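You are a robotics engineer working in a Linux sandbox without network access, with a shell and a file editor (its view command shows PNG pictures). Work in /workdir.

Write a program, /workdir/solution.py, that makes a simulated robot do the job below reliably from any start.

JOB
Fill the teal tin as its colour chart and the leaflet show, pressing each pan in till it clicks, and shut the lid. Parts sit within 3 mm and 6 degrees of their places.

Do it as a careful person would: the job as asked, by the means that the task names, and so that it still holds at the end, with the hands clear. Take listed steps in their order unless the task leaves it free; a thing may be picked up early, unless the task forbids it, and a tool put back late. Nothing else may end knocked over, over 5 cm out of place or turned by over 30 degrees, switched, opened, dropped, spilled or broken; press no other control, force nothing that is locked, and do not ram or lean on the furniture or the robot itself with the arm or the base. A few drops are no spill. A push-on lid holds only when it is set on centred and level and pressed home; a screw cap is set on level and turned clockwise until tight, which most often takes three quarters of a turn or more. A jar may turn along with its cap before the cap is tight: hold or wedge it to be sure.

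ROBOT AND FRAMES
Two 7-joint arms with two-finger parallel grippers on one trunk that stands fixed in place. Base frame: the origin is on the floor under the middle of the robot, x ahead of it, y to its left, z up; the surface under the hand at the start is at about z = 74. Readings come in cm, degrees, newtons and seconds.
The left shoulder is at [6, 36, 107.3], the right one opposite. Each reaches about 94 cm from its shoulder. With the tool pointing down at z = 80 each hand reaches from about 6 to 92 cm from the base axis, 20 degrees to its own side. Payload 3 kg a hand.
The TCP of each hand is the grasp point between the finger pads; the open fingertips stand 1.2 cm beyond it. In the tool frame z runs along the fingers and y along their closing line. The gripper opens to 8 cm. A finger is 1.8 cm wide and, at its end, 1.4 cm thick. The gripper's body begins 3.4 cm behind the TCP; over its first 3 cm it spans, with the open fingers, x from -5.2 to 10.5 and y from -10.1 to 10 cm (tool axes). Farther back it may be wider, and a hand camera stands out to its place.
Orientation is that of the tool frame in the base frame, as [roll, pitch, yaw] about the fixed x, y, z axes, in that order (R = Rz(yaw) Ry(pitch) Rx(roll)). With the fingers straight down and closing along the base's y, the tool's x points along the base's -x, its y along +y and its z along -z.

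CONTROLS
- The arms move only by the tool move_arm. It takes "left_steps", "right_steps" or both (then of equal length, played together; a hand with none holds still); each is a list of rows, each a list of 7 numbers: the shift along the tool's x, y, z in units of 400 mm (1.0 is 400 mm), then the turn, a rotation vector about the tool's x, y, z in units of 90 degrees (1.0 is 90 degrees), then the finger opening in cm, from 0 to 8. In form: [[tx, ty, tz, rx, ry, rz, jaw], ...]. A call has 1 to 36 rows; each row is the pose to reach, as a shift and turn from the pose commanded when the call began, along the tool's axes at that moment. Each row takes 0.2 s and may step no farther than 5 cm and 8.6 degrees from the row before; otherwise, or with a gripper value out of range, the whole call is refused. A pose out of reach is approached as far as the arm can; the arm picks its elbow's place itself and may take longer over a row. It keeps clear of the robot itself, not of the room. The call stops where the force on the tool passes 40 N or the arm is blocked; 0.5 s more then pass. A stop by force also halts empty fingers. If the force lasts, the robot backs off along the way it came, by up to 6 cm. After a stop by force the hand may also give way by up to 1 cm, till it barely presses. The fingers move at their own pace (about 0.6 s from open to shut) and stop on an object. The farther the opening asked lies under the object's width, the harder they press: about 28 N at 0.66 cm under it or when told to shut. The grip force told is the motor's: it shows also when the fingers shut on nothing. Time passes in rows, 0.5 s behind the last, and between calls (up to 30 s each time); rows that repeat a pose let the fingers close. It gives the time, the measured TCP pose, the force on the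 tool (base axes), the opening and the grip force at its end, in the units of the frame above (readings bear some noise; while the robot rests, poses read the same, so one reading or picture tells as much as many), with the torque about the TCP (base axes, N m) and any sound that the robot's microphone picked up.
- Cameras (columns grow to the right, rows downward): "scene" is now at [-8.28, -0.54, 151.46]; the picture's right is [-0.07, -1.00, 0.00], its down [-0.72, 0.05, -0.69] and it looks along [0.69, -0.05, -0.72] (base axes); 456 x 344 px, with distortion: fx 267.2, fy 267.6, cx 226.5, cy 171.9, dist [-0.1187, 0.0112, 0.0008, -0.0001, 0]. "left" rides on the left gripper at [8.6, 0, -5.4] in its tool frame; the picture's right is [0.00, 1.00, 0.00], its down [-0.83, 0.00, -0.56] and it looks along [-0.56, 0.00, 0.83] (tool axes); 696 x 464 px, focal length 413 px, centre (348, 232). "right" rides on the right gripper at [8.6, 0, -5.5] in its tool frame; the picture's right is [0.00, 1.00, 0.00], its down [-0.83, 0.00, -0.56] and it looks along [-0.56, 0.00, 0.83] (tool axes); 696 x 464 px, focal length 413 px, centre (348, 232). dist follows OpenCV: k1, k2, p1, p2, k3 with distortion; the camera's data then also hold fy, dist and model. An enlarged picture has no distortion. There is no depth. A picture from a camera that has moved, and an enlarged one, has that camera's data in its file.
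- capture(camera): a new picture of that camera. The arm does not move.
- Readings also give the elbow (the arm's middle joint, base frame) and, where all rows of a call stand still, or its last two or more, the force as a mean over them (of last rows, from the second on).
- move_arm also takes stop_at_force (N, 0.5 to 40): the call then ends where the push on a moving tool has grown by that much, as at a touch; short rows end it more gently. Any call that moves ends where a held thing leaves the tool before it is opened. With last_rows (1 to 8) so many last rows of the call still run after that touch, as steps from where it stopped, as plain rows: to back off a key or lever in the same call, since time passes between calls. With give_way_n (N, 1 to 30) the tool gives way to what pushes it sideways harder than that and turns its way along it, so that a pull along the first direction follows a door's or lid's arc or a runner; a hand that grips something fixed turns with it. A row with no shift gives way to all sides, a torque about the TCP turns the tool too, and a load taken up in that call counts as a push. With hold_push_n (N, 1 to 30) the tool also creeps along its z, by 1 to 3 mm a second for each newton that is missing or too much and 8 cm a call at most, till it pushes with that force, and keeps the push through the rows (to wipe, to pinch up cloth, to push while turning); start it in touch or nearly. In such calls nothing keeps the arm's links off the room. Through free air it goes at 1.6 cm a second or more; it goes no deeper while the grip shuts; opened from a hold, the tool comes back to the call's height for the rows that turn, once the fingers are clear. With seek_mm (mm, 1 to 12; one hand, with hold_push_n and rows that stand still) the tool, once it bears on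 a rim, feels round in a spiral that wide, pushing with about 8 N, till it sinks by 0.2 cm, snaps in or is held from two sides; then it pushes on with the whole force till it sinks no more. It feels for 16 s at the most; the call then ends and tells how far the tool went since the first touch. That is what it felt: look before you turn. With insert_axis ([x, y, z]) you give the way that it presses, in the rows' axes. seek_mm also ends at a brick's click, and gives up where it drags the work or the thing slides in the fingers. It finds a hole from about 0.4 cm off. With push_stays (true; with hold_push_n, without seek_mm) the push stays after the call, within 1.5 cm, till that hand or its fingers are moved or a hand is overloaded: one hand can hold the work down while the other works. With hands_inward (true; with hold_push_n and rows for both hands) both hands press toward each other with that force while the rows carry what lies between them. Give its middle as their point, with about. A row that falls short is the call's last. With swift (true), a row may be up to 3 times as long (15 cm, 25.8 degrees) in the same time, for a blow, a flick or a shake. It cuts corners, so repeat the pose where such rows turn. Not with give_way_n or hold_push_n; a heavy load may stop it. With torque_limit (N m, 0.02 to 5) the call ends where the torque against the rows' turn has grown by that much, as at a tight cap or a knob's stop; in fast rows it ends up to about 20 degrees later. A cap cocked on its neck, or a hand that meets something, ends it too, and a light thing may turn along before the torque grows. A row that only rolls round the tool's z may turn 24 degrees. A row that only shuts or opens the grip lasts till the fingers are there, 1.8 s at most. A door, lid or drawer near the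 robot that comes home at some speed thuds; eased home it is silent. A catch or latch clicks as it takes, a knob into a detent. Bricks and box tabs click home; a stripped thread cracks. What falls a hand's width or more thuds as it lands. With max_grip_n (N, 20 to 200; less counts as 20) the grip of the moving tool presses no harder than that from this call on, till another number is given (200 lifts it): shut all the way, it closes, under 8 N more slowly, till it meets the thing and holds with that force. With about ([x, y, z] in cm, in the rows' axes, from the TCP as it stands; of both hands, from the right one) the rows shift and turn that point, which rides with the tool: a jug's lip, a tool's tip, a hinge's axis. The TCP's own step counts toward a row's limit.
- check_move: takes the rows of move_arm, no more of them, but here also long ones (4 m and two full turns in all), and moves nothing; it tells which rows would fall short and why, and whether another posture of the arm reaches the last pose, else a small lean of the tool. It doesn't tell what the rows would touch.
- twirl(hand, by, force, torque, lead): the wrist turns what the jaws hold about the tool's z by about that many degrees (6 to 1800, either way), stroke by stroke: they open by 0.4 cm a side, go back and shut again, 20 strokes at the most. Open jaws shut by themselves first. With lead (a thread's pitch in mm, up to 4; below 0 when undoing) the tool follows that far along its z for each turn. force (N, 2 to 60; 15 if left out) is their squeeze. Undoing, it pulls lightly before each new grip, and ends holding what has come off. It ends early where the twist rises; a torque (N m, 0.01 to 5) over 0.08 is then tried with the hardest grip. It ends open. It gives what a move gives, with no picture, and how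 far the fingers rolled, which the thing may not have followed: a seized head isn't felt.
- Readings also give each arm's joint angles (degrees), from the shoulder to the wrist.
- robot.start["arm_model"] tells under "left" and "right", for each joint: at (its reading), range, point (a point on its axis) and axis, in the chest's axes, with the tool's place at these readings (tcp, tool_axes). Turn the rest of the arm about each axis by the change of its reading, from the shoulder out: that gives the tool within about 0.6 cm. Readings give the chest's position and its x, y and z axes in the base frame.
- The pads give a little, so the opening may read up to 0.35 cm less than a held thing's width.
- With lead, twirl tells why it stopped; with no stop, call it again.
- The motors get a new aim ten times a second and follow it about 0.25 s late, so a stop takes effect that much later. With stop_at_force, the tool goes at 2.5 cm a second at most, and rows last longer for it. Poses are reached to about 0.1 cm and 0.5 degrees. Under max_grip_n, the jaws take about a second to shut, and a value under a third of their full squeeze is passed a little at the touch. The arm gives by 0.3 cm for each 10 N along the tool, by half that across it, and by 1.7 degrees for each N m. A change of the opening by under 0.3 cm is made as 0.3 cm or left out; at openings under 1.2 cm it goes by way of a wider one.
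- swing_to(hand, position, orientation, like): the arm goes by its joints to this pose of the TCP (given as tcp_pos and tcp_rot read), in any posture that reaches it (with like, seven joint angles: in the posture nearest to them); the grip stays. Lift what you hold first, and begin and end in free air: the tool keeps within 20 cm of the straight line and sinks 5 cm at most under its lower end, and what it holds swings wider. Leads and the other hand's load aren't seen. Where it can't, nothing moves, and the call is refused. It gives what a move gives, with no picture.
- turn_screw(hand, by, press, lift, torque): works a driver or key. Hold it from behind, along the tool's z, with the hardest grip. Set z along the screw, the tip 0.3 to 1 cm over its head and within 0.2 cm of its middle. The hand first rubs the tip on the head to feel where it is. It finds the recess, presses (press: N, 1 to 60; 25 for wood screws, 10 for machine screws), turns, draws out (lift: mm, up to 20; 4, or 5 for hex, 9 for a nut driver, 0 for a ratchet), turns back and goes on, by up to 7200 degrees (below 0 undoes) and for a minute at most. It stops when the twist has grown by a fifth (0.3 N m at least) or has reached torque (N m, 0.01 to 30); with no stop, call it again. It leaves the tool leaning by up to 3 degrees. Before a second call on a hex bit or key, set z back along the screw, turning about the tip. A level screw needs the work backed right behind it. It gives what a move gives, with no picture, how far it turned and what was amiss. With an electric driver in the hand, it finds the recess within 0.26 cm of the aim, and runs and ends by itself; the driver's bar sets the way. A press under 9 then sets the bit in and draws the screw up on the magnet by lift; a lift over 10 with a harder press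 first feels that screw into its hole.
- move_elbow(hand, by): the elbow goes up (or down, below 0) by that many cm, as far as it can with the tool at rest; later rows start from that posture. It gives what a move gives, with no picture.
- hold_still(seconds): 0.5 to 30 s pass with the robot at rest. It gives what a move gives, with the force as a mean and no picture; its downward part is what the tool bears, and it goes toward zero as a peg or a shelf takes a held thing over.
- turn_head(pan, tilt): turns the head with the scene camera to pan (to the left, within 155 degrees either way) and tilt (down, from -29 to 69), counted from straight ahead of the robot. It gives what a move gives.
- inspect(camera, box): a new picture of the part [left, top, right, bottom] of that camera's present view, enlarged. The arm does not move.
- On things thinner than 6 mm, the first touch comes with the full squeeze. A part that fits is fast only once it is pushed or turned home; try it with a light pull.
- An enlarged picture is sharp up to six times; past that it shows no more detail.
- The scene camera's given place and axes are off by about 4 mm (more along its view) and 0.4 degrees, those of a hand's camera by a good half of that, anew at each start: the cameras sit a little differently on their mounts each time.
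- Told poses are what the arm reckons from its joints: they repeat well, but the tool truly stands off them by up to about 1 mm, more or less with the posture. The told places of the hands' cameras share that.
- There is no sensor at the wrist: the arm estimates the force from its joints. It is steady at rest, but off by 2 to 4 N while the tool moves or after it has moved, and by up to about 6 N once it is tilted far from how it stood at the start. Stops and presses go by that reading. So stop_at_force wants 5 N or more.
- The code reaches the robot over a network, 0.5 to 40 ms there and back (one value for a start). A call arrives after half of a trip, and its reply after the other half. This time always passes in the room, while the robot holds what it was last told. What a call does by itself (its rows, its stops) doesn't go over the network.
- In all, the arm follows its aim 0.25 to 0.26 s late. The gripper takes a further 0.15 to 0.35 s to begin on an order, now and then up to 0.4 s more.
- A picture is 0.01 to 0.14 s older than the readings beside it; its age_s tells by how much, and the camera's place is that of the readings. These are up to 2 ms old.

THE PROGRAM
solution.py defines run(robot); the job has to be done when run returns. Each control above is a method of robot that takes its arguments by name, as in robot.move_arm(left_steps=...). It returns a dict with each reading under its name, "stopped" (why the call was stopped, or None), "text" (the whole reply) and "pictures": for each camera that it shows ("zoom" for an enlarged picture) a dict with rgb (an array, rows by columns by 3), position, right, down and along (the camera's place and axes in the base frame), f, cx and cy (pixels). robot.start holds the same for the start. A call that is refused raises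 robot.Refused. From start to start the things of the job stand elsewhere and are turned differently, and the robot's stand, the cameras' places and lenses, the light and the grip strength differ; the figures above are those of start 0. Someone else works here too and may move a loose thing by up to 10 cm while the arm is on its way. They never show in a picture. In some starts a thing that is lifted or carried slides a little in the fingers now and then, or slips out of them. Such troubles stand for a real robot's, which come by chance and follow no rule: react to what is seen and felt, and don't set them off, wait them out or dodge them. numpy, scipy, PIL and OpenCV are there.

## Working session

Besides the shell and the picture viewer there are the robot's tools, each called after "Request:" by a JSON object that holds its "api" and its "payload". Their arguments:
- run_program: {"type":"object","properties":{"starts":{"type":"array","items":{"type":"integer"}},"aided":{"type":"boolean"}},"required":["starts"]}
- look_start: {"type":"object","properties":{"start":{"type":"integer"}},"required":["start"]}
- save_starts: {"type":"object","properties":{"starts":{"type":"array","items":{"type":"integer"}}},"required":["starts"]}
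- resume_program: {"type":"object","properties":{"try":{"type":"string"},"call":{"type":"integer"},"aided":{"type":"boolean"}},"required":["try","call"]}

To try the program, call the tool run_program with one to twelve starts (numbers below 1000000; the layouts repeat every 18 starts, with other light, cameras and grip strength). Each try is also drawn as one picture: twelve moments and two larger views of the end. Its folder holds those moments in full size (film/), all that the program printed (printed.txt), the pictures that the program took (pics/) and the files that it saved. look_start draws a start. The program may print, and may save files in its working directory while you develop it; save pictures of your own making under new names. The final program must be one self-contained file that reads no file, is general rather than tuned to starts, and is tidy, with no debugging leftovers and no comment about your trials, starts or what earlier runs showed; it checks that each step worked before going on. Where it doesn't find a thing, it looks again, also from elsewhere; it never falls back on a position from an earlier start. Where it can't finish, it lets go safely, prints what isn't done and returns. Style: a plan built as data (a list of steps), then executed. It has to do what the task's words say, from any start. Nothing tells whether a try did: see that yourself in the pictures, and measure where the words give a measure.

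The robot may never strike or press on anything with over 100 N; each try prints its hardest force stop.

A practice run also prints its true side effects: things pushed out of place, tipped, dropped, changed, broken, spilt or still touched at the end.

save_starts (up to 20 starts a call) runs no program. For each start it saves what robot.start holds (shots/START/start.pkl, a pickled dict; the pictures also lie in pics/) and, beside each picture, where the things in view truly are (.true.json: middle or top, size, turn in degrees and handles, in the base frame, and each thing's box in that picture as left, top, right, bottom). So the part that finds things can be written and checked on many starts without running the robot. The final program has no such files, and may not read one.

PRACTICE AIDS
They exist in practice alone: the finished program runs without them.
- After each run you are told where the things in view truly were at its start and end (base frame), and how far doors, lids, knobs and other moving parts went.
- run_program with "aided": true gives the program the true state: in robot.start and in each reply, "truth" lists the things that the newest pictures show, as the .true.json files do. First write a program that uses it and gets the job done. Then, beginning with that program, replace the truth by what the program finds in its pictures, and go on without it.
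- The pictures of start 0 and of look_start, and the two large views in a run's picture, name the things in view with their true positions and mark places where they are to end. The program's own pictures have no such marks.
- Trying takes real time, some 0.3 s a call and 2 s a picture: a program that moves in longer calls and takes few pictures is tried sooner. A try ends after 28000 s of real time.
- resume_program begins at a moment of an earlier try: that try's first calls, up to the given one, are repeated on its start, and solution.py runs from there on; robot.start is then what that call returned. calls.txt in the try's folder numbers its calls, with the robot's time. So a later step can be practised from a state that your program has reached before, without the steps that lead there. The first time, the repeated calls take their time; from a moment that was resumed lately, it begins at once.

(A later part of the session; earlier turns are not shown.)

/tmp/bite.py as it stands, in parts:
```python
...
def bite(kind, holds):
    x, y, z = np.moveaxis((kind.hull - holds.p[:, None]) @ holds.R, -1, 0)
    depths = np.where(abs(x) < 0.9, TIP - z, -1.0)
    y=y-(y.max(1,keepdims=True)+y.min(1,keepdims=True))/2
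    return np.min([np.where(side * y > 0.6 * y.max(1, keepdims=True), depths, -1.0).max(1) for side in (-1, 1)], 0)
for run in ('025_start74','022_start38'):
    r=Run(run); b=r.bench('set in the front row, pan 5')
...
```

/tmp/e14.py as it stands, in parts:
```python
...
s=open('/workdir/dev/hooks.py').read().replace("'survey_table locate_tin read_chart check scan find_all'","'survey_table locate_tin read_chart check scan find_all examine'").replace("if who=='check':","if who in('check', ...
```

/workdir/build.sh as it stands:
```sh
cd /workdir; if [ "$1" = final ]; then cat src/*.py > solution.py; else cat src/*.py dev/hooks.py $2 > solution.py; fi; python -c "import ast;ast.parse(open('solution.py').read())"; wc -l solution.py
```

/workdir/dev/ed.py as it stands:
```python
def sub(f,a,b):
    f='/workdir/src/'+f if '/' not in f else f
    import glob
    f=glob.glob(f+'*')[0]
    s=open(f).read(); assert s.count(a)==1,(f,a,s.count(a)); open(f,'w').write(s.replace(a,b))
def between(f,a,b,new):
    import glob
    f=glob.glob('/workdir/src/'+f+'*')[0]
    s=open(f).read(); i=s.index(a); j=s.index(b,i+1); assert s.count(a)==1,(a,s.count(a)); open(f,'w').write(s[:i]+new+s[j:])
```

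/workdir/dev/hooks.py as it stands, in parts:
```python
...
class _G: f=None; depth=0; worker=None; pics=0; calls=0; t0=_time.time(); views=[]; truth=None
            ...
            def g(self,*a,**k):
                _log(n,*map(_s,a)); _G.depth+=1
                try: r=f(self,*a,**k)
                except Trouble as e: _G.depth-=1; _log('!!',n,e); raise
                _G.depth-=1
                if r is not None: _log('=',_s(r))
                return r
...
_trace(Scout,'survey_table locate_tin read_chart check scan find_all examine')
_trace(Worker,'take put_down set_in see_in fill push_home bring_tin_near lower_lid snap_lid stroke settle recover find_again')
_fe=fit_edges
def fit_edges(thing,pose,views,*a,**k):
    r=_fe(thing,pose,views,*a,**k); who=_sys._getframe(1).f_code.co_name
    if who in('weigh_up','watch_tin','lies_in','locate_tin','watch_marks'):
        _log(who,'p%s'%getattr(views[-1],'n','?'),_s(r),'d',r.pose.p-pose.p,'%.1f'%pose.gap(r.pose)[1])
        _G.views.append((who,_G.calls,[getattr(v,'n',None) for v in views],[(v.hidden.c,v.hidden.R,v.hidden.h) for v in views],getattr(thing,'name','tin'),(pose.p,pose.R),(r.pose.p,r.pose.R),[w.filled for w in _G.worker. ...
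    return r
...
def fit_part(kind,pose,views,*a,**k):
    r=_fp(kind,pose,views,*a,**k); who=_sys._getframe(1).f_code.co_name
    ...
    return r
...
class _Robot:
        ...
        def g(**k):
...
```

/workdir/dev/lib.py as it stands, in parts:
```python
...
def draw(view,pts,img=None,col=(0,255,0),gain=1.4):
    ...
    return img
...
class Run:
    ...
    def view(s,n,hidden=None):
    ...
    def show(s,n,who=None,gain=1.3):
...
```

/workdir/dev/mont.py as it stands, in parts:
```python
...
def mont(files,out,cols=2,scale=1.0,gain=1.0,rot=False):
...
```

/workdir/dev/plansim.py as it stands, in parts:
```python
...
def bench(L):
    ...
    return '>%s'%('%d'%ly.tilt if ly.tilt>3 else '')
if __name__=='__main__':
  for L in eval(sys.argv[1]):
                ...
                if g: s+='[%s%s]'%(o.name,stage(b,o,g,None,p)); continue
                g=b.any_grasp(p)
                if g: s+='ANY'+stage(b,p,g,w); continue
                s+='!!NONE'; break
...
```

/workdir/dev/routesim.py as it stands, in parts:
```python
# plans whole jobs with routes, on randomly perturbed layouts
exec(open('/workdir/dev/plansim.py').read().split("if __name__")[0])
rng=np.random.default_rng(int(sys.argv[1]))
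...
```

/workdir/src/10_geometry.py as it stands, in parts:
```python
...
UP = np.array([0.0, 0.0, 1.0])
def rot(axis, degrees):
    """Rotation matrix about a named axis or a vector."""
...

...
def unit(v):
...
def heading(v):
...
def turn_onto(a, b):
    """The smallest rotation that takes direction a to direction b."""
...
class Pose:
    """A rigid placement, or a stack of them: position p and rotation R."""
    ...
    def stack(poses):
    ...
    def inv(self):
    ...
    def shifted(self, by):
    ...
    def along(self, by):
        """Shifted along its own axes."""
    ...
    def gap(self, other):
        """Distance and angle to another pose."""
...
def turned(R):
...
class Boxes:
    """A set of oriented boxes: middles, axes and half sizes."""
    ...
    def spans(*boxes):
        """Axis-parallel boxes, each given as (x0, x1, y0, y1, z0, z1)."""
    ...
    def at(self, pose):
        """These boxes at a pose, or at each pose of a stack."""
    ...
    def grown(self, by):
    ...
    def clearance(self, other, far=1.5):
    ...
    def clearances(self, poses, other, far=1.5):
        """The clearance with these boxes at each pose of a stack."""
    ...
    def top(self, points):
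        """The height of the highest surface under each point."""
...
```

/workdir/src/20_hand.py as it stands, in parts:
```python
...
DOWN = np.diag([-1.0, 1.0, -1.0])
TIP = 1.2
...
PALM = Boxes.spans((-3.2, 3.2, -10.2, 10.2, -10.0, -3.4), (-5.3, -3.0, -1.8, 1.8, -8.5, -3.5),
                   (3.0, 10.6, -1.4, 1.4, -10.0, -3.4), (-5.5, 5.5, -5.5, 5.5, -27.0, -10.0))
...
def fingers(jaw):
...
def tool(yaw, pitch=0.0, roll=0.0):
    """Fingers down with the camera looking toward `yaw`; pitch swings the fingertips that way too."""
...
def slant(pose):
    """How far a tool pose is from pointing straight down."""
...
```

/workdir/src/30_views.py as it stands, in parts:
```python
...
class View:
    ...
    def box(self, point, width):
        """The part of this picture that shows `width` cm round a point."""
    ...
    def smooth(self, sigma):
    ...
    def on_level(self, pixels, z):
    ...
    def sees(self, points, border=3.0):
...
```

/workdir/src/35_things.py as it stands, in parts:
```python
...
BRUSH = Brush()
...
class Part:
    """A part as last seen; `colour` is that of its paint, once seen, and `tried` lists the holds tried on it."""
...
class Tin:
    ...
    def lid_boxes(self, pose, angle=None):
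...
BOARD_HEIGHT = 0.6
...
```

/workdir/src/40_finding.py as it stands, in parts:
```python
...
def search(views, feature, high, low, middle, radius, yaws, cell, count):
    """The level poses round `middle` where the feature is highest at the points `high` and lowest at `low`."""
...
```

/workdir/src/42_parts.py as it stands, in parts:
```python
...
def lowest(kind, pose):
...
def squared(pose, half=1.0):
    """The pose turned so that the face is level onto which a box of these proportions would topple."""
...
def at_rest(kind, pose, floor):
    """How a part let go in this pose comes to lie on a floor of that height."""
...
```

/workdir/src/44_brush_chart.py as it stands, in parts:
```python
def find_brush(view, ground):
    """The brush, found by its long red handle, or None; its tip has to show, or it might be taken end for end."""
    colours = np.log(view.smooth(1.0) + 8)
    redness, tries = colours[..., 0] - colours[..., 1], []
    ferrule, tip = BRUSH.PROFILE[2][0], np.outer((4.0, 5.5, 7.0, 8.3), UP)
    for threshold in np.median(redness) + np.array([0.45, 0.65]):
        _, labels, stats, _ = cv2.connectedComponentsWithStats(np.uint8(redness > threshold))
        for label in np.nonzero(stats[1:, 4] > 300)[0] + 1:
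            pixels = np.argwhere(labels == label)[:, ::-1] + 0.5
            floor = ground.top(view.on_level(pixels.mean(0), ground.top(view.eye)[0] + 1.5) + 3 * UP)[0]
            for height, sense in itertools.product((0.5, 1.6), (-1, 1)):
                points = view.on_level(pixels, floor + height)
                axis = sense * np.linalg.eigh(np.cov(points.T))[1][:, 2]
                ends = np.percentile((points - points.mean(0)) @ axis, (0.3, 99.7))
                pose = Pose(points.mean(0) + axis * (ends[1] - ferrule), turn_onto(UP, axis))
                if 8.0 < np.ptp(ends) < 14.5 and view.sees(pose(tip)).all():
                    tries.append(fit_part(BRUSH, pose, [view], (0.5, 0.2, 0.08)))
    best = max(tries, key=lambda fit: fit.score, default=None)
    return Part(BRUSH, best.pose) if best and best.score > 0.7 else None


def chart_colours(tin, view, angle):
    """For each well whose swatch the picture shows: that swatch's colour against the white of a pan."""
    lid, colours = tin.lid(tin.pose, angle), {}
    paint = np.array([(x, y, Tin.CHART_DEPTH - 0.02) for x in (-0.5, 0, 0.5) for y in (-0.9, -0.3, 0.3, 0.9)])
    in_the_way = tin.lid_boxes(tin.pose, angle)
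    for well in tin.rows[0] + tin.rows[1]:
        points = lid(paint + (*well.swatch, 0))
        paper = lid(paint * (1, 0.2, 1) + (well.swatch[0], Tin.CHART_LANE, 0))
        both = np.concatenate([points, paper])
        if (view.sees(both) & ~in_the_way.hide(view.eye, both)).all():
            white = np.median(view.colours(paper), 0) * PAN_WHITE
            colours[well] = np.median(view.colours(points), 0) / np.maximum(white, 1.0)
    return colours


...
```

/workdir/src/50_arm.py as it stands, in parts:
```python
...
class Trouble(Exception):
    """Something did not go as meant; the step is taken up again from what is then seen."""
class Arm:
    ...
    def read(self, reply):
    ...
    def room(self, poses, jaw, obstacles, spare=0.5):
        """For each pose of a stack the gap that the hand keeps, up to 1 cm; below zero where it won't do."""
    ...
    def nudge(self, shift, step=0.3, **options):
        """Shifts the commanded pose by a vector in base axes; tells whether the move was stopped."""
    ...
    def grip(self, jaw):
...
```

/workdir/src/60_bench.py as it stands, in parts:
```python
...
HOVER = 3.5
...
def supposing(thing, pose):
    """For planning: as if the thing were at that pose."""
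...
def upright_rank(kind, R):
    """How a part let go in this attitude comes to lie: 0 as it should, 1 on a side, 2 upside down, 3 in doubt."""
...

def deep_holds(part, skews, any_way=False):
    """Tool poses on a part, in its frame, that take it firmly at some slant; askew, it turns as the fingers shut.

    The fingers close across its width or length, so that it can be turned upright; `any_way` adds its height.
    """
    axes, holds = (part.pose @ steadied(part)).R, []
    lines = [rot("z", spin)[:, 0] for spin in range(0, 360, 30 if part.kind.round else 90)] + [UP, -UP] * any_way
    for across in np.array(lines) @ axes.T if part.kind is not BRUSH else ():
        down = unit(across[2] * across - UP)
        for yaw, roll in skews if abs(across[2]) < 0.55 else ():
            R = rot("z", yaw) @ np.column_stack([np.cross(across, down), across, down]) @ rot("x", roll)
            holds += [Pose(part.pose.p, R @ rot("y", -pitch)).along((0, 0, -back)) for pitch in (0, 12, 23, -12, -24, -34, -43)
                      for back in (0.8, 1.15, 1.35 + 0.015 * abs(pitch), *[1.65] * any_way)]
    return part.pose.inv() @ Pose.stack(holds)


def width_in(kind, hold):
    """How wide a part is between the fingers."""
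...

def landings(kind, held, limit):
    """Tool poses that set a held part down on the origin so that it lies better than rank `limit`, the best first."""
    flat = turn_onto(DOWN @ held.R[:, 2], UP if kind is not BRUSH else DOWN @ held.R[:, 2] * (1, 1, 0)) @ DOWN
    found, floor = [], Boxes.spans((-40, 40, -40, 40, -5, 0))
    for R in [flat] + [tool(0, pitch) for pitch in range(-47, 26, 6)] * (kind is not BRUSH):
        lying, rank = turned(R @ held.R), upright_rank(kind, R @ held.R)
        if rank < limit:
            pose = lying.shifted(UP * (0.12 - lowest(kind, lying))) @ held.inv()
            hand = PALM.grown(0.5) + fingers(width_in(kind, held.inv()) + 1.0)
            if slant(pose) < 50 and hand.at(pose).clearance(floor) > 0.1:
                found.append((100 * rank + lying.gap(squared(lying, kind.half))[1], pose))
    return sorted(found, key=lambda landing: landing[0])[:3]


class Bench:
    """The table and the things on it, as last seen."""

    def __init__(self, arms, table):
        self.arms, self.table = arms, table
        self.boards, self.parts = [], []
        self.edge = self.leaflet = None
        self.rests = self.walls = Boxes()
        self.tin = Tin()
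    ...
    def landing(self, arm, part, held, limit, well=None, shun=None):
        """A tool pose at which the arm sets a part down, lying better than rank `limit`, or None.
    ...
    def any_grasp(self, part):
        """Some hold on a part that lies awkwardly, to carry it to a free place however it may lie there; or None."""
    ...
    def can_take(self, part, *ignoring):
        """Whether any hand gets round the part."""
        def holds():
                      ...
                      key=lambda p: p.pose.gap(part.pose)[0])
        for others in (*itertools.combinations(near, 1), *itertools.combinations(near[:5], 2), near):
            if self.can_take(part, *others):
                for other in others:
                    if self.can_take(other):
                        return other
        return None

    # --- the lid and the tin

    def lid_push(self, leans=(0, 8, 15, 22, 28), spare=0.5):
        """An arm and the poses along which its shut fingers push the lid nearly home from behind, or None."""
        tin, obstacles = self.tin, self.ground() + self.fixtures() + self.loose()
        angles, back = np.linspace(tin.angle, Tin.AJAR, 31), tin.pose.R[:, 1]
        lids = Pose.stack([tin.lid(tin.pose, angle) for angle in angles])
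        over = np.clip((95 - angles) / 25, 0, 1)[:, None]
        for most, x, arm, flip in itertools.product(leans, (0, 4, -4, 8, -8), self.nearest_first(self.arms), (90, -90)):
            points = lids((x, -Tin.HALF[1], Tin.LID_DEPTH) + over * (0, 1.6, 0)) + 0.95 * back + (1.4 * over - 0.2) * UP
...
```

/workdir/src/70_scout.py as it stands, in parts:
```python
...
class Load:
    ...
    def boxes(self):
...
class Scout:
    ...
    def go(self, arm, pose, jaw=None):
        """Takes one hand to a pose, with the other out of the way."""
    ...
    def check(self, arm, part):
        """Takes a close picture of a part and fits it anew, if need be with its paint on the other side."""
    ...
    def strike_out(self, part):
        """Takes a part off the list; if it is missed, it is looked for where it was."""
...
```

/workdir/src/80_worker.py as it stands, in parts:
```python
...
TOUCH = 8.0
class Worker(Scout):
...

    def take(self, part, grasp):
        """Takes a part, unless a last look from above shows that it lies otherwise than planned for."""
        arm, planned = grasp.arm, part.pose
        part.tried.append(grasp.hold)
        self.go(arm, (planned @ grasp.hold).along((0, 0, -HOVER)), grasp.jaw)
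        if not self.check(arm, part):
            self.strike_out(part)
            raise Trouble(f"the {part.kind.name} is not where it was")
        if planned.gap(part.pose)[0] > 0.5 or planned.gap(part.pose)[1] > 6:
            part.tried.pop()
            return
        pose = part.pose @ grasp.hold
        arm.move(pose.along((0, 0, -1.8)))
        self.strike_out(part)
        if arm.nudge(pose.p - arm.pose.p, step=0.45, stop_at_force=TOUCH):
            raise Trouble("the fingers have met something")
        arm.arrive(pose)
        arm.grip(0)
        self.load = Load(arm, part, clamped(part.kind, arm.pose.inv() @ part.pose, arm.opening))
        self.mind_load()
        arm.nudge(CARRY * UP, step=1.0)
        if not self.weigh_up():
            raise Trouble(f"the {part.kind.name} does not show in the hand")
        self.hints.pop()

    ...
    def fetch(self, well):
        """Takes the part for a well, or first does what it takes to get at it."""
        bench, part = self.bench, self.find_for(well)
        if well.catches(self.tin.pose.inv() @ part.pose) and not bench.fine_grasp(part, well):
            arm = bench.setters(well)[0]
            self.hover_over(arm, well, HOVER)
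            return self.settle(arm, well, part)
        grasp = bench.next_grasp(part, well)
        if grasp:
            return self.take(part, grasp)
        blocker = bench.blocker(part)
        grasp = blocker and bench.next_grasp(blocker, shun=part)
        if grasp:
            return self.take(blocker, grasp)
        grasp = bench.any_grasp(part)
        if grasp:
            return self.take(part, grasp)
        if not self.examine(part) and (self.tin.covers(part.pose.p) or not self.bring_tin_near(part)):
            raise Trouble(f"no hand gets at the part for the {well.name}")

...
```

View /tmp/c8_f.png

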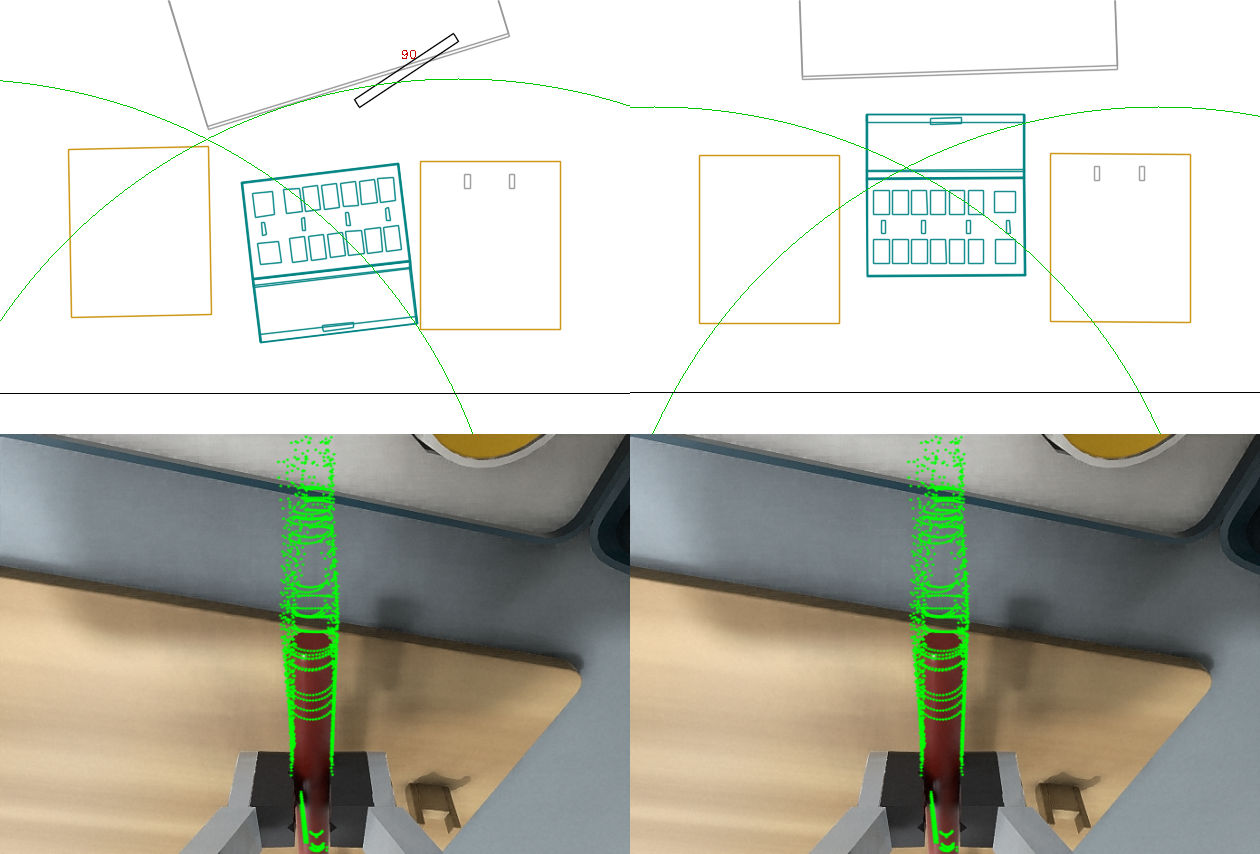

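```bash
cd /workdir && grep -n "^ *[0-9]* c6[89][0-9] " runs/025_start8/log.txt | sed -n 8,48p | cut -c1-175 | sed 's/ j \[.*//; s/  */ /g'; python - <<'E'
exec(open('/workdir/dev/lib.py').read())
r=Run('025_start8'); ns=[n for n in sorted(r.files) if 680<n<700]; print(ns)
ims=[r.show(n) if n!=692 else draw(r.view(n),np.zeros((0,3))) for n in ns if n in (684,687,688,692)]
ims.append(cv2.resize(cv2.imread(sorted(glob.glob(r.d+'/film/*'))[-1]),(696,464)))
mont(ims,'/tmp/c8_g.png',2,0.9)
E
```

```text
1016: 484 c687 check p687 Fit(([ 70.2 -23.3 74.8] y11.5 t87.3) s0.77 n180) d [-0.01 -0.14 -0.45] 2.7
1017: 484 c687 = True
1018: 484 c688 . r 2 [ 70.19 -23.14 77.5 ] [-179.8 2.6 101.6] F [-0. -0. 2.] o 2.24 t 851.2
1019: 485 c689 . r 7 [ 70.24 -23.31 75.87] [-179.9 2.6 101.6] F [-1. -0. 3.] o 2.24 t 853.1
1020: 486 c690 . r 3 [ 70.27 -23.3 75.87] [-180. 2.5 101.1] F [-0. -0. 5.] o 0.87 t 854.8
1021: 487 c691 . r 5 [ 70.22 -23.26 78.23] [-179.9 2.6 101.1] F [-0. -1. -1.] o 0.87 t 856.3
1022: 488 c692 weigh_up p692 Fit(([ 70.18 -23.05 77.3 ] y11.1 t89.4) s0.27 n88) d [-0.04 0.19 0.13] 2.1
1023: 488 c692 weigh_up p692 Fit(([ 70.1 -22.8 77.51] y11.1 t87.9) s0.42 n91) d [-0.11 0.44 0.35] 4.8
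1024: 488 c692 weigh_up p692 Fit(([ 70.1 -22.8 78.05] y10.3 t62.8) s0.50 n92) d [-0.12 0.45 0.89] 9.5
1025: 488 c692 weigh_up p692 Fit(([ 70.32 -23.92 77.46] y11.1 t87.6) s0.35 n86) d [ 0.11 -0.68 0.29] 9.8
1026: 488 c692 weigh_up p692 Fit(([ 70.19 -23.2 77.58] y10.3 t73.5) s0.38 n90) d [-0.03 0.07 0.82] 13.8
1027: 488 c692 weigh_up p692 Fit(([ 70.11 -22.86 77.93] y10.2 t64.1) s0.50 n92) d [-0.11 0.41 1.17] 8.2
1028: 488 c692 weigh_up p692 Fit(([ 70.31 -23.54 76.76] y12.0 t77.4) s0.36 n133) d [ 0.09 -0.28 0. ] 1.0
1029: 488 c692 weigh_up p692 Fit(([ 70.17 -23.15 77.51] y11.2 t88.2) s0.39 n90) d [-0.14 0.59 0.33] 4.5
1030: 488 c692 weigh_up p692 Fit(([ 70.13 -23.15 78.29] y9.4 t56.4) s0.38 n94) d [-0.18 0.59 1.11] 16.0
1031: 488 c692 weigh_up p692 Fit(([ 70.43 -24.45 77.4 ] y11.2 t86.9) s0.47 n91) d [ 0.12 -0.71 0.22] 9.2
1032: 488 c692 weigh_up p692 Fit(([ 70.12 -22.88 77.53] y11.2 t88.1) s0.41 n90) d [-0.2 0.87 0.74] 4.6
1033: 488 c692 weigh_up p692 Fit(([ 70.12 -23.1 78.23] y9.6 t61.4) s0.39 n94) d [-0.19 0.65 1.45] 11.0
1034: 488 c692 weigh_up p692 Fit(([ 70.38 -23.91 76.78] y12.1 t77.1) s0.49 n116) d [ 0.07 -0.15 -0. ] 1.2
1035: 488 c692 weigh_up p692 Fit(([ 70.09 -22.86 78.01] y10.4 t75.0) s0.51 n90) d [-0.03 -0.1 0.87] 12.3
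1036: 488 c692 weigh_up p692 Fit(([ 70.04 -22.46 78.32] y11.5 t62.1) s0.52 n92) d [-0.08 0.3 1.17] 10.2
1037: 488 c692 weigh_up p692 Fit(([ 70.14 -22.82 77.05] y11.7 t78.7) s0.41 n127) d [ 0.02 -0.06 -0.09] 1.2
1038: 488 c692 weigh_up p692 Fit(([ 70.07 -22.73 77.88] y10.0 t71.0) s0.56 n88) d [-0.05 0.04 1.14] 16.3
1039: 488 c692 weigh_up p692 Fit(([ 70.01 -22.39 78. ] y10.2 t56.2) s0.44 n96) d [-0.11 0.39 1.26] 16.1
1040: 488 c692 weigh_up p692 Fit(([ 70.07 -22.45 76.94] y11.7 t76.3) s0.41 n130) d [-0.05 0.32 0.19] 1.5
1041: 488 c692 put_down brush
1042: 488 c692 !! put_down there is no place to put the brush down
1043: 488 c692 !! fill there is no place to put the brush down
1044: 488 c692 recover
1045: 489 c693 . r 5 [ 70.2 -23.29 81.2 ] [-179.9 2.6 101.1] F [-1. -1. -0.] o 0.87 t 858.2
1046: 489 c693 fill brush
1047: 489 c693 put_down brush
1048: 489 c693 !! put_down there is no place to put the brush down
1049: 489 c693 !! fill there is no place to put the brush down
1050: 489 c693 recover
1051: 490 c694 . r 5 [ 70.18 -23.23 84.19] [-179.9 2.6 101.1] F [-1. 0. -1.] o 0.87 t 859.7
1052: 492 c695 . r 17 [ 65.29 -24.33 107.32] [-178.8 0.8 149.8] F [0. 1. 1.] o 0.87 t 863.7
1053: 493 c696 . r 7 [ 60.96 -25.06 107.27] [ 180. 0.1 -169. ] F [-1. -0. 1.] o 0.87 t 865.6
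1054: 494 c697 . r swing_to [ 37.96 -40.02 107.29] [-179.8 -0.1 -180. ] F [0. 0. 1.] o 0.87 t 867.7
1055: 494 c697 locate_tin
1056: 496 c698 . r 17 [ 63.96 -7.65 104.79] [ 179.9 -14.1 -153.9] F [-1. -0. -1.] o 0.87 t 871.6
[681, 682, 683, 684, 687, 692]
```

View /tmp/c8_g.png

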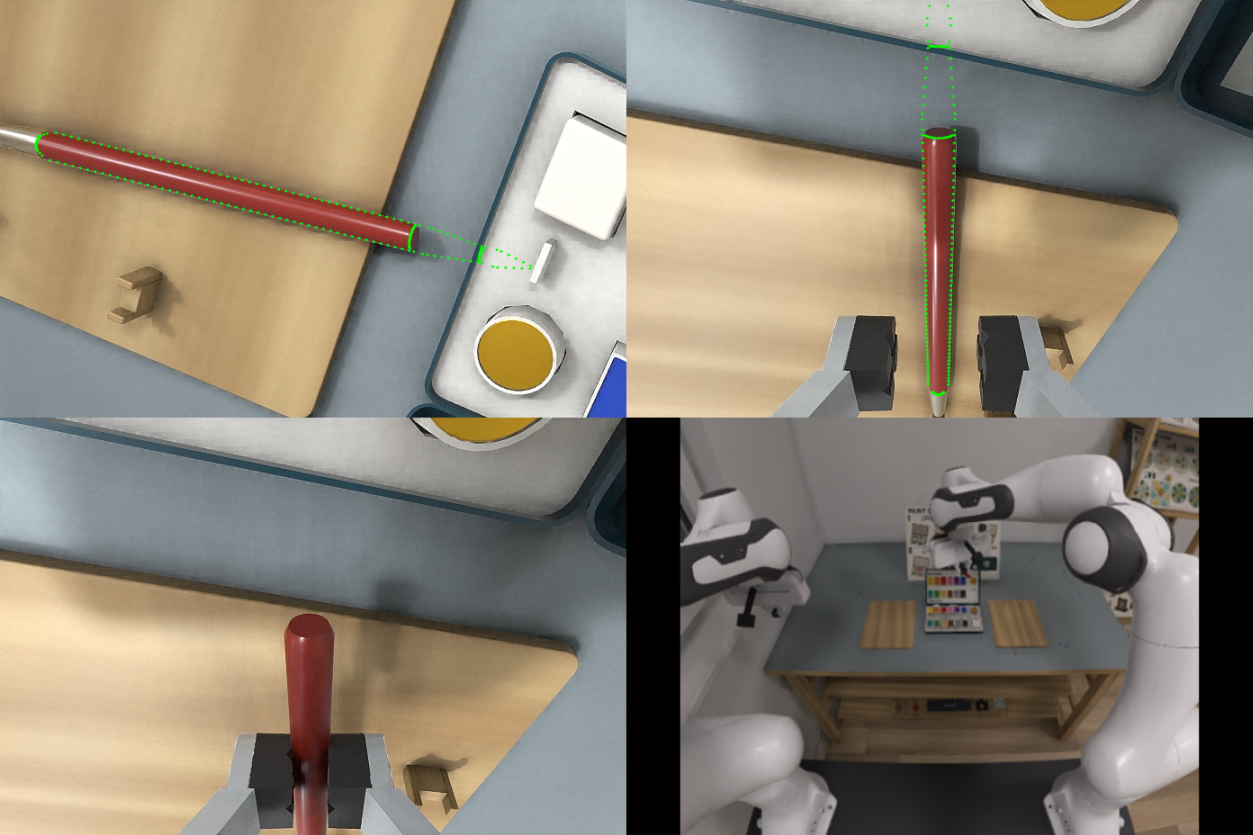

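```bash
cd /workdir && for d in runs/01[4-9]* runs/02[0-2]*; do n=$(grep -c "slipped\|left the tool" $d/printed.txt); [ $n -gt 0 ] && echo $d $(grep "slipped\|left the tool" $d/printed.txt | cut -c1-60 | head -3); done; ls -d runs/01[4-9]* runs/02[0-2]* | wc -l
cat > /tmp/bs.py <<'E'
exec(open('/workdir/dev/lib.py').read())
import re
out=[]
for d in sorted(glob.glob('/workdir/runs/02[1-5]*')):
    L=open(d+'/log.txt').read().split('\n')
    for i,l in enumerate(L):
        if re.search(r'check (left|right) brush',l):
            m=re.search(r' s(\d\.\d\d) n(\d+)',L[i+1]); out.append((float(m.group(1)),int(m.group(2)),d[-11:],l.split()[1]))
print(len(out)); print(sorted(out)[:16])
E
python /tmp/bs.py
cat > /tmp/pb.py <<'E'
exec(open('/workdir/dev/plansim.py').read().split("if __name__")[0])
exec(open('/tmp/bite.py').read().split('for run in')[0].split('\n',1)[1])
src=open('/workdir/dev/plansim.py').read().split("if __name__=='__main__':")[1].replace("ax=abs(","bt=bite(p.kind,Pose.stack([g.hold]))[0]; s+='(%.1f)'%bt if bt<0.75 and p.kind is not BRUSH else ''; ax=abs(").replace("s+='ANY'","s+='ANY(%.1f)'%bite(p.kind,Pose.stack([g.hold]))[0]")
exec('if 1:'+src)
E
python /tmp/pb.py "range(18)"
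```

```text
runs/018_start38 set in the back row, pan 3: the right hand was stopped in ro set in the front row, pan 1: the right hand was stopped in r
runs/020_start7 set in the back row, pan 1: the right hand was stopped in ro set in the front row, pan 3: the pan has slipped from the fi
runs/021_start55 set in the back row, pan 3: the right hand was stopped in ro
runs/021_start64 set in the back row, pan 4: the right hand was stopped in ro
runs/021_start65 set in the back row, pan 3: the right hand was stopped in ro
runs/022_start57 set in the back row, pan 1: the right hand was stopped in ro set in the back row, pan 1: the left hand was stopped in row set in the back row, pan 1: the right hand was stopped in ro
runs/022_start64 set in the back row, pan 6: the left hand was stopped in row
28
190
[(0.65, 138, '/025_start4', 'c686'), (0.66, 151, '/023_start0', 'c823'), (0.69, 154, '025_start73', 'c789'), (0.75, 186, '/025_start8', 'c683'), (0.76, 140, '024_start57', 'c811'), (0.77, 180, '/025_start8', 'c686'), (0.77, 186, '024_start57', 'c809'), (0.78, 162, '025_start72', 'c757'), (0.78, 178, '021_start70', 'c488'), (0.78, 178, '024_start30', 'c801'), (0.8, 178, '021_start60', 'c570'), (0.8, 178, '024_start30', 'c776'), (0.81, 164, '024_start57', 'c796'), (0.81, 178, '022_start38', 'c651'), (0.82, 182, '021_start57', 'c1166'), (0.83, 180, '/023_start0', 'c802')]
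0 [] (0.4s) L R10 L>L L R R L>L L R L4 L L R R R lid right 14 1.8s
1 [] (0.4s) L R L L R L L L R L18(0.4) L L R R R lid right 0 0.8s
2 [] SHIFT right [-7.5  0.   0. ] 28 (2.6s) L>R R12 R L15>R R L>R L>R L>R R23~>R L>R R35(-0.2)~>R L12>R R11 R R7 lid right 0 8.2s
3 [] (0.6s) R R R>R L12>37L R43(0.3)~>R L R34(0.7)>6R R R R R24>R L R R R lid right 0 1.8s
4 [] (0.4s) L R L L R L L L R L L12>L L R R R lid right 7 1.1s
5 [] SHIFT right [ 0. -4.  0.] 0 (14.8s) L43(0.5)>R R L>R L>R R L>R [large brown pan>]L23>18L L>L R L>R R R R R R lid right 0 23.3s
6 [] SHIFT right [-3.  0.  0.] 0 (0.4s) R R R L12>R R L>R L L R L>R R14 L12>R R11 R R lid right 21 4.5s
7 [] (0.5s) R12~>6R R>R L L R L L>L L R L L L R R24(0.4) R lid right 0 2.6s
8 [] (0.4s) L R L L R L>R L>L L R7>R L L13 L R16 R R lid right 14 3.2s
9 [] (0.4s) L R L L R R L L R L(0.6) L L R R R lid right 0 0.8s
10 [] (0.4s) L R18 L>R L>R R L>R L L R L>L L R>L R R R lid right 14 5.3s
11 [] (0.4s) R>R R18(0.6) R R9 R L>R L L R L>R R L>R R R R lid right 14 3.3s
12 [] SHIFT right [-4.5  0.   0. ] -14 (1.5s) L>R R12 R R R12>36R L12>R L24>L L R L>R R R R R R lid right 14 6.7s
13 [] SHIFT left [-4.5  0.   0. ] -7 (0.7s) L R>L L L R L>R L22(0.4) L R>R L L L R R9 R lid right 21 5.3s
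14 [] (0.4s) L R L L R L L L R L L R24>5L R R R lid right 0 1.0s
15 [] SHIFT right [-7.5  0.   0. ] 21 (2.5s) L>R R11 L>R L23>R R L>R L34>R L>R R L>R R L23>R R R R7 lid right 0 12.5s
16 [] (0.4s) L R20 L L R L>R L L5 R21(0.4) R12>36R L L R R18 R lid right 0 1.5s
17 [] (0.5s) L5 R16 L6 L R>R L L34(0.6)>L L R L13 L L R16 R R lid right 0 1.2s
```

```bash
cd /workdir && sed -n 100,183p src/10_geometry.py | grep -n "def \|\"\"\"" ; python - <<'E'
exec(open('dev/ed.py').read())
sub('60','''def deep_holds(part''','''def bite(kind, holds):
    """For each hold of a stack: how far the pad that meets less of the part reaches down its side."""
    x, y, z = np.moveaxis((kind.hull - holds.p[:, None]) @ holds.R, -1, 0)
    depths, outer = np.where(abs(x) < 0.9, TIP - z, -1.0), 0.6 * y.max(1, keepdims=True)
    return np.min([np.where(side * y > outer, depths, -1.0).max(1) for side in (-1, 1)], 0)


def deep_holds(part''')
sub('60','''    return part.pose.inv() @ Pose.stack(holds)
''','''    holds = part.pose.inv() @ Pose.stack(holds)
    return holds[bite(part.kind, holds) > 0.25]
''')
between('60','def landings','class Bench','''def landings(kind, held, limit):
    """Tool poses that set a held part down on the origin so that it lies better than rank `limit`, the best first.

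    Where any rank will do, the part may also drop the last bit, if the hand would touch down before it.
    """
    flat = turn_onto(DOWN @ held.R[:, 2], UP if kind is not BRUSH else DOWN @ held.R[:, 2] * (1, 1, 0)) @ DOWN
    found, floor = [], Boxes.spans((-40, 40, -40, 40, -20, 0))
    hand = PALM.grown(0.5) + fingers(width_in(kind, held.inv()) + 1.0)
    for R in [flat] + [tool(0, pitch) for pitch in range(-47, 26, 6)] * (kind is not BRUSH):
        lying, rank = turned(R @ held.R), upright_rank(kind, R @ held.R)
        if rank < limit:
            pose = lying.shifted(UP * (0.12 - lowest(kind, lying))) @ held.inv()
            drop = max(0.0, 0.1 - hand.at(pose).clearance(floor))
            if slant(pose) < 50 and (limit > 3 or not drop):
                found.append((100 * rank + 300 * drop + lying.gap(squared(lying, kind.half))[1], pose.shifted(drop * UP)))
    return sorted(found, key=lambda landing: landing[0])[:3]


''')
sub('60','''    # --- the lid and the tin
''','''    def push(self, part, shift):
        """An arm and the pose from which its shut fingers push a part along by that shift, or None."""
        ahead, obstacles = unit(shift), self.obstacles(part)
        behind = part.pose.p - ahead * (abs(part.kind.hull @ part.pose.R.T @ ahead).max() + 2.3)
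        floors = [floor for floor in (self.table, self.table + BOARD_HEIGHT) if floor < part.pose.p[2] + 0.2]
        for floor, pitch, flip, arm in itertools.product(floors, (0, 20, -20, -35), (90, -90), self.arms):
            tip = (*behind[:2], floor + 0.25 + 0.92 * abs(math.sin(math.radians(pitch))))
            pose = Pose(tip, tool(heading(ahead) + flip, pitch)).along((0, 0, -TIP))
            way = Pose.stack([pose.shifted(share * shift + up * UP) for share in np.linspace(0, 1, 7) for up in (0, HOVER)])
            if min(arm.room(way, 0.0, obstacles).min(), arm.room(way[:1], 0.0, part.boxes())[0]) > 0.15:
                return arm, pose
        return None

    def sweep(self, part):
        """For a part that no hand gets round: an arm, a pose and a shift that push it to where one does; or None."""
        kind, start, ground, things = part.kind, part.pose, self.ground(), self.things(part)
        square = heading(start.R[:, abs(start.R[2]).argmin()])
        for length, turn in itertools.product((4, 8), (0, 90, 180, 270, 45, 135, 225, 315)):
            shift = length * rot("z", square + turn)[:, 0]
            way = Pose.stack([start.shifted(share * shift) for share in np.linspace(0, 1, 9)])
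            off_ground, off_things = (kind.box.clearances(way, boxes) for boxes in (ground, things))
            floors = ground.top(way[-1](1.3 * kind.hull) + 3 * UP)
            if off_ground.min() > off_ground[0] - 0.05 and off_things.min() > min(1.0, off_things[0] - 0.05):
                push = np.ptp(floors) < 0.1 and self.edge.inv()(way[-1].p)[0] > 6 and self.push(part, shift)
                with supposing(part, at_rest(kind, way[-1], floors[0])):
                    if push and self.can_take(part):
                        return *push, shift
        return None

    # --- the lid and the tin
''')
between('80','    def take(self','        pose = part.pose @ grasp.hold\n','''    def lies_as_planned(self, arm, part):
        """Takes a last look at a part from above."""
        planned = part.pose
        if not self.check(arm, part):
            self.strike_out(part)
            raise Trouble(f"the {part.kind.name} is not where it was")
        return planned.gap(part.pose)[0] < 0.5 and planned.gap(part.pose)[1] < 6

    def sweep(self, part, arm, pose, shift):
        """Pushes a part along with shut fingers; afterwards it is looked for anew."""
        self.go(arm, pose.shifted(HOVER * UP), 0.0)
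        if self.lies_as_planned(arm, part):
            self.strike_out(part)
            arm.grip(0)
            if arm.nudge(pose.p - arm.pose.p, stop_at_force=TOUCH) or arm.nudge(shift, stop_at_force=TOUCH):
                raise Trouble("the fingers have met something")
            arm.nudge(HOVER * UP - 0.5 * unit(shift), step=1.0)

    def take(self, part, grasp):
        """Takes a part, unless it lies otherwise than planned for."""
        arm = grasp.arm
        self.go(arm, (part.pose @ grasp.hold).along((0, 0, -HOVER)), grasp.jaw)
        if not self.lies_as_planned(arm, part):
            return
''')
E
grep -n "tried" src/*.py
```

```text
2:def level(x, y, z, yaw=0.0):
7:    """A set of oriented boxes: middles, axes and half sizes."""
9:    def __init__(self, c=(), R=(), h=()):
15:    def spans(*boxes):
16:        """Axis-parallel boxes, each given as (x0, x1, y0, y1, z0, z1)."""
21:    def union(sets):
25:    def __add__(self, other):
28:    def __len__(self):
31:    def at(self, pose):
32:        """These boxes at a pose, or at each pose of a stack."""
36:    def grown(self, by):
39:    def distance(self, points):
40:        """From each point to the nearest box; below zero inside."""
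47:    def gaps(self, other, far):
48:        """For each box a lower bound of its gap to the other boxes, up to `far`; below zero where they overlap."""
59:    def clearance(self, other, far=1.5):
62:    def clearances(self, poses, other, far=1.5):
63:        """The clearance with these boxes at each pose of a stack."""
66:    def cast(self, starts, ends):
67:        """For each line, the share of its length at which it first meets a box; infinite if it never does."""
76:    def hide(self, eye, points):
77:        """Which points lie behind or in a box, as seen from the eye."""
80:    def top(self, points):
81:        """The height of the highest surface under each point."""
src/35_things.py:90:    """A part as last seen; `colour` is that of its paint, once seen, and `tried` lists the holds tried on it."""
src/35_things.py:93:        self.kind, self.pose, self.colour, self.tried = kind, pose, colour, []
src/60_bench.py:191:            cost += 2.5 * sum((holds.R * hold.R).sum((1, 2)) > 2.97 for hold in part.tried)
```

```bash
cd /workdir && python - <<'E'
exec(open('dev/ed.py').read())
sub('80','''        arm = grasp.arm
        self.go(arm, (part.pose @ grasp.hold).along((0, 0, -HOVER)), grasp.jaw)
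        if not self.lies_as_planned(arm, part):
            return
''','''        arm = grasp.arm
        part.tried.append(grasp.hold)
        self.go(arm, (part.pose @ grasp.hold).along((0, 0, -HOVER)), grasp.jaw)
        if not self.lies_as_planned(arm, part):
            part.tried.pop()
            return
''')
sub('80','''        grasp = bench.any_grasp(part)
''','''        sweep = not bench.can_take(part) and bench.sweep(part)
        if sweep:
            return self.sweep(part, *sweep)
        grasp = bench.any_grasp(part)
''')
between('44','def find_brush','def chart_colours','''def find_brush(view, ground):
    """The brush, found by its long red handle, or None; its tip has to show, or it might be taken end for end."""
    colours = np.log(view.smooth(1.0) + 8)
    redness, tries = colours[..., 0] - colours[..., 1], []
    ferrule, tip = BRUSH.PROFILE[2][0], np.outer((4.0, 5.5, 7.0, 8.3), UP)
    for threshold in np.median(redness) + np.array([0.45, 0.65]):
        _, labels, stats, _ = cv2.connectedComponentsWithStats(np.uint8(redness > threshold))
        for label in np.nonzero(stats[1:, 4] > 300)[0] + 1:
            pixels = np.argwhere(labels == label)[:, ::-1] + 0.5
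            floor = ground.top(view.on_level(pixels.mean(0), ground.top(view.eye)[0] + 1.5) + 3 * UP)[0]
            for height, sense in itertools.product((0.5, 1.6), (-1, 1)):
                points = view.on_level(pixels, floor + height)
                axis = sense * np.linalg.eigh(np.cov(points.T))[1][:, 2]
                ends = np.percentile((points - points.mean(0)) @ axis, (0.3, 99.7))
                pose = Pose(points.mean(0) + axis * (ends[1] - ferrule), turn_onto(UP, axis))
                if 8.0 < np.ptp(ends) < 14.5:
                    tries.append(fit_part(BRUSH, pose, [view], (0.5, 0.2, 0.08)))
    best = max(tries, key=lambda fit: fit.score, default=None)
    return Part(BRUSH, best.pose) if best and best.score > 0.7 and view.sees(best.pose(tip)).all() else None


''')
s=open('dev/plansim.py').read()
s=s.replace("                g=b.any_grasp(p)\n","""                sw=not b.can_take(p) and b.sweep(p)
                if sw:
                    e=p.pose.shifted(sw[2]); p.pose=at_rest(p.kind,e,b.ground().top(e.p+3*UP)[0]); s+='SWEEP%s%d%s'%(sw[0].side[0],slant(sw[1]),sw[2].round(0)); continue
                g=b.any_grasp(p)
""")
open('dev/plansim.py','w').write(s)
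s=open('dev/hooks.py').read().replace("'take put_down","'sweep take put_down"); open('dev/hooks.py','w').write(s)
E
python dev/plansim.py "range(18)"
cat > /tmp/fb.py <<'E'
exec(open('/workdir/dev/lib.py').read())
import re
new=find_brush
exec(open('/workdir/src_bak4/44_brush_chart.py').read()); old=find_brush
cnt={}
for d in sorted(glob.glob('/workdir/runs/02[1-5]*')):
    r=Run(d.split('/')[-1]); b=r.bench('find the parts'); ground=b.ground()
    ns=[n for n in sorted(r.files) if n in r.g['cams'] and n>r.g['states']['find the parts']['calls']]
    k=0
    for n in ns:
        if json.load(open(r.files[n][:-4]+'.json'))['f']>420: continue
        k+=1
        if k>14: break
        v=r.view(n).behind(b.tin.lid_boxes(b.tin.pose)); o,w=old(v,ground),new(v,ground)
        key=(bool(o),bool(w)); cnt[key]=cnt.get(key,0)+1
        if bool(o)!=bool(w) or (o and o.pose.gap(w.pose)[0]>0.5): print(d[-11:],n,o and (o.pose.p.round(1),o.pose.R[:,2].round(1)),w and w.pose.p)
print(cnt)
E
python /tmp/fb.py
```

```text
0 [] (0.4s) L R10 L>L L R R L>L L R L4 L L R R R lid right 14 1.7s
1 [] (0.4s) L R L L R L L L R L18 L L R R R lid right 0 0.8s
2 [] SHIFT right [-10.5   0.    0. ] 21 (4.0s) L>R R12 R L15>R R L>R L>R L>R R23~>R L>R R30~>R L12>L R11 R R7 lid right 0 9.0s
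3 [] (0.6s) R R R>R L12>37L R43~>R L R34>6R R R R R24>R L R R R lid right 0 1.8s
4 [] (0.4s) L R L L R L L L R L L12>L L R R R lid right 7 1.0s
5 [] SHIFT right [ 0. -4.  0.] 0 (15.7s) L43>R R L>R L>R R L>R [large brown pan>]L23>18L L>L R L>R R R R R R lid right 0 24.5s
6 [] SHIFT right [-3.  0.  0.] 0 (0.5s) R R R L12>R R L>R L L R L>R R14 L12>R R11 R R lid right 21 4.6s
7 [] (0.5s) R12~>6R R>R L L R L L>L L R L L L R R24 R lid right 0 2.7s
8 [] (0.4s) L R L L R L>R L>L L R7>R L L13 L R16 R R lid right 14 3.1s
9 [] (0.4s) L R L L R R L L R L L L R R R lid right 0 0.8s
10 [] (0.4s) L R18 L>R L>R R L>R L L R L>L L R>L R R R lid right 14 5.4s
11 [] (0.5s) R>R R18 R R9 R L>R L L R L>R R L>R R R R lid right 14 3.1s
12 [] SHIFT right [-4.5  0.   0. ] -14 (1.5s) L>R R12 R R R12>36R L12>R L24>L L R L>R R R R R R lid right 14 6.9s
13 [] SHIFT left [-4.5  0.   0. ] -7 (0.8s) L R>L L L R L>R L22 L R>R L L L R R9 R lid right 21 5.6s
14 [] (0.4s) L R L L R L L L R L L R24>5L R R R lid right 0 1.0s
15 [] SHIFT right [-7.5  0.   0. ] 21 (2.8s) L>R R11 L>R L23>R R L>R L34>R L>R R L>R R L23>R R R R7 lid right 0 13.6s
16 [] (0.4s) L R20 L L R L>R L L5 R21 R12>36R L L R R18 R lid right 0 1.4s
17 [] (0.4s) L5 R16 L6 L R>R L L34>L L R L13 L L R16 R R lid right 0 1.1s
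021_start60 60 (array([ 81.1, -36.9,  75.4]), array([-0.,  1., -0.])) None
021_start64 188 (array([ 75.6, -26.6,  76.2]), array([-0.,  1.,  0.])) None
021_start64 191 (array([ 75.6, -26.5,  76.2]), array([-0.,  1.,  0.])) None
021_start64 369 (array([ 76. , -26.8,  75.6]), array([-0.,  1., -0.])) None
021_start64 453 (array([ 75.9, -26.7,  75.7]), array([-0.,  1., -0.])) None
021_start64 537 (array([ 75.6, -26.6,  76.2]), array([-0.,  1.,  0.])) None
021_start65 132 (array([ 76.4, -36.7,  75.6]), array([-0.,  1., -0.])) None
021_start67 59 (array([ 80.4, -21. ,  76.3]), array([0., 1., 0.])) None
022_start38 40 (array([ 85.5, -40.5,  76.2]), array([ 0., -1.,  0.])) None
022_start57 63 (array([ 71.1, -36.9,  75.6]), array([-0.,  1., -0.])) None
022_start57 172 (array([ 70.8, -36.7,  76. ]), array([-0.,  1., -0.])) None
022_start57 214 (array([ 70.7, -36.6,  76.1]), array([-0.,  1., -0.])) None
022_start64 251 (array([ 75.6, -26.6,  76.3]), array([-0.,  1., -0.])) None
/023_start0 140 (array([ 76.1, -26.9,  75.5]), array([-0.,  1., -0.])) None
023_start57 231 (array([ 70.5, -36.2,  76.4]), array([-0.,  1., -0.])) None
024_start57 247 (array([ 70.5, -36.2,  76.5]), array([-0.,  1., -0.])) None
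/024_start8 181 (array([ 75.5, -26.5,  76.4]), array([-0.,  1., -0.])) None
025_start72 201 (array([ 75.6, -26.7,  76.2]), array([ 0.,  1., -0.])) None
025_start74 40 (array([ 85.5, -40.6,  76. ]), array([ 0., -1.,  0.])) None
025_start75 236 (array([ 70.4, -36.2,  76.3]), array([ 0.,  1., -0.])) None
{(True, True): 42, (False, False): 302, (True, False): 20}
```

```bash
cd /workdir && cat > /tmp/fb2.py <<'E'
exec(open('/workdir/dev/lib.py').read())
exec(open('/workdir/src_bak4/44_brush_chart.py').read()); old=find_brush
def tip_score(pose,view,z0):
    edges=BRUSH.edges(pose,view)
    return fit_edges(edges[edges.points[:,2]>z0],pose,[view],(0.1,),(0.05,0.05,0.05,0.5,0.5,0.5)).score
T=[];W=[]
for d in sorted(glob.glob('/workdir/runs/02[1-5]*')):
    r=Run(d.split('/')[-1]); b=r.bench('find the parts'); ground=b.ground(); L=int(d.split('start')[1])%18
    tr=[t for c in ('scene','left','right') for t in json.load(open(f'/workdir/shots/{L}/pics/000_{c}.true.json'))['things'] if 'brush' in t['name']]
    if not tr: continue
    ns=[n for n in sorted(r.files) if n in r.g['cams'] and n>r.g['states']['find the parts']['calls']]
    k=0
    for n in ns:
        if json.load(open(r.files[n][:-4]+'.json'))['f']>420: continue
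        k+=1
        if k>14: break
        v=r.view(n).behind(b.tin.lid_boxes(b.tin.pose)); o=old(v,ground)
        if o: (T if np.linalg.norm(o.pose.p-tr[0]['centre'])<1.8 else W).append([tip_score(o.pose,v,z) for z in (4.4,5.0)])
T,W=np.array(T),np.array(W)
for i in range(2): print(np.sort(T[:,i]).round(2)); print(np.sort(W[:,i]).round(2))
E
python /tmp/fb2.py
```

```text
[0.71 0.71 0.73 0.73 0.73 0.74 0.74 0.74 0.75 0.76 0.76 0.76 0.76 0.77 0.77 0.77 0.78 0.78 0.78 0.78 0.79 0.79 0.79 0.79 0.79 0.79 0.8  0.8  0.81 0.81 0.82 0.82 0.82
 0.83 0.83 0.83 0.83 0.83 0.84 0.85 0.86 0.86 0.86 0.87]
[0.16 0.2  0.22 0.39 0.43 0.43 0.52 0.54 0.57 0.58 0.59 0.6  0.6  0.61 0.61 0.62 0.65 0.65]
[0.74 0.75 0.75 0.75 0.76 0.76 0.77 0.77 0.77 0.77 0.77 0.78 0.78 0.78 0.79 0.8  0.8  0.8  0.8  0.8  0.8  0.81 0.81 0.81 0.81 0.81 0.82 0.82 0.82 0.82 0.83 0.84 0.84
 0.84 0.84 0.84 0.84 0.84 0.85 0.85 0.87 0.87 0.87 0.89]
[0.15 0.16 0.18 0.41 0.43 0.44 0.49 0.54 0.57 0.57 0.58 0.59 0.59 0.59 0.59 0.6  0.62 0.63]
```

```bash
cd /workdir && python - <<'E'
s=open('/tmp/fb2.py').read()
i=s.index('def tip_score'); j=s.index('T=[]')
s=s[:i]+'''def tip_score(pose,view,z0):
    axis=pose(np.outer(np.arange(4.7,7.8,0.2) if z0<5 else np.arange(4.6,6.5,0.15),UP)); side=0.8*unit(np.cross(pose.R[:,2],view.eye-pose.p))
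    on,left,right=(np.log(view.colours(axis+k*side)+8) for k in (0,-1,1))
    if z0>=5: on,left,right=(c-c.mean(1,keepdims=True) for c in (on,left,right))
    return np.median(np.minimum(*(np.linalg.norm(on-c,axis=1) for c in (left,right))))
'''+s[j:]
open('/tmp/fb3.py','w').write(s)
E
python /tmp/fb3.py
```

```text
[0.39 0.5  0.51 0.55 0.55 0.56 0.57 0.59 0.62 0.64 0.66 0.66 0.66 0.66 0.67 0.69 0.7  0.7  0.7  0.71 0.71 0.72 0.74 0.74 0.75 0.75 0.76 0.78 0.79 0.82 0.83 0.83 0.83
 0.84 0.86 0.86 0.86 0.88 0.88 0.9  0.91 0.92 1.08 1.09]
[0.05 0.1  0.12 0.14 0.14 0.17 0.17 0.21 0.23 0.24 0.24 0.24 0.25 0.25 0.26 0.26 0.27 0.28]
[0.12 0.17 0.18 0.2  0.2  0.2  0.21 0.21 0.21 0.21 0.21 0.21 0.21 0.21 0.21 0.21 0.22 0.22 0.22 0.22 0.23 0.23 0.23 0.23 0.23 0.23 0.23 0.24 0.24 0.24 0.24 0.24 0.24
 0.24 0.24 0.24 0.25 0.25 0.25 0.25 0.25 0.25 0.25 0.26]
[0.01 0.01 0.01 0.01 0.01 0.01 0.01 0.01 0.01 0.01 0.01 0.02 0.02 0.02 0.02 0.02 0.03 0.04]
```

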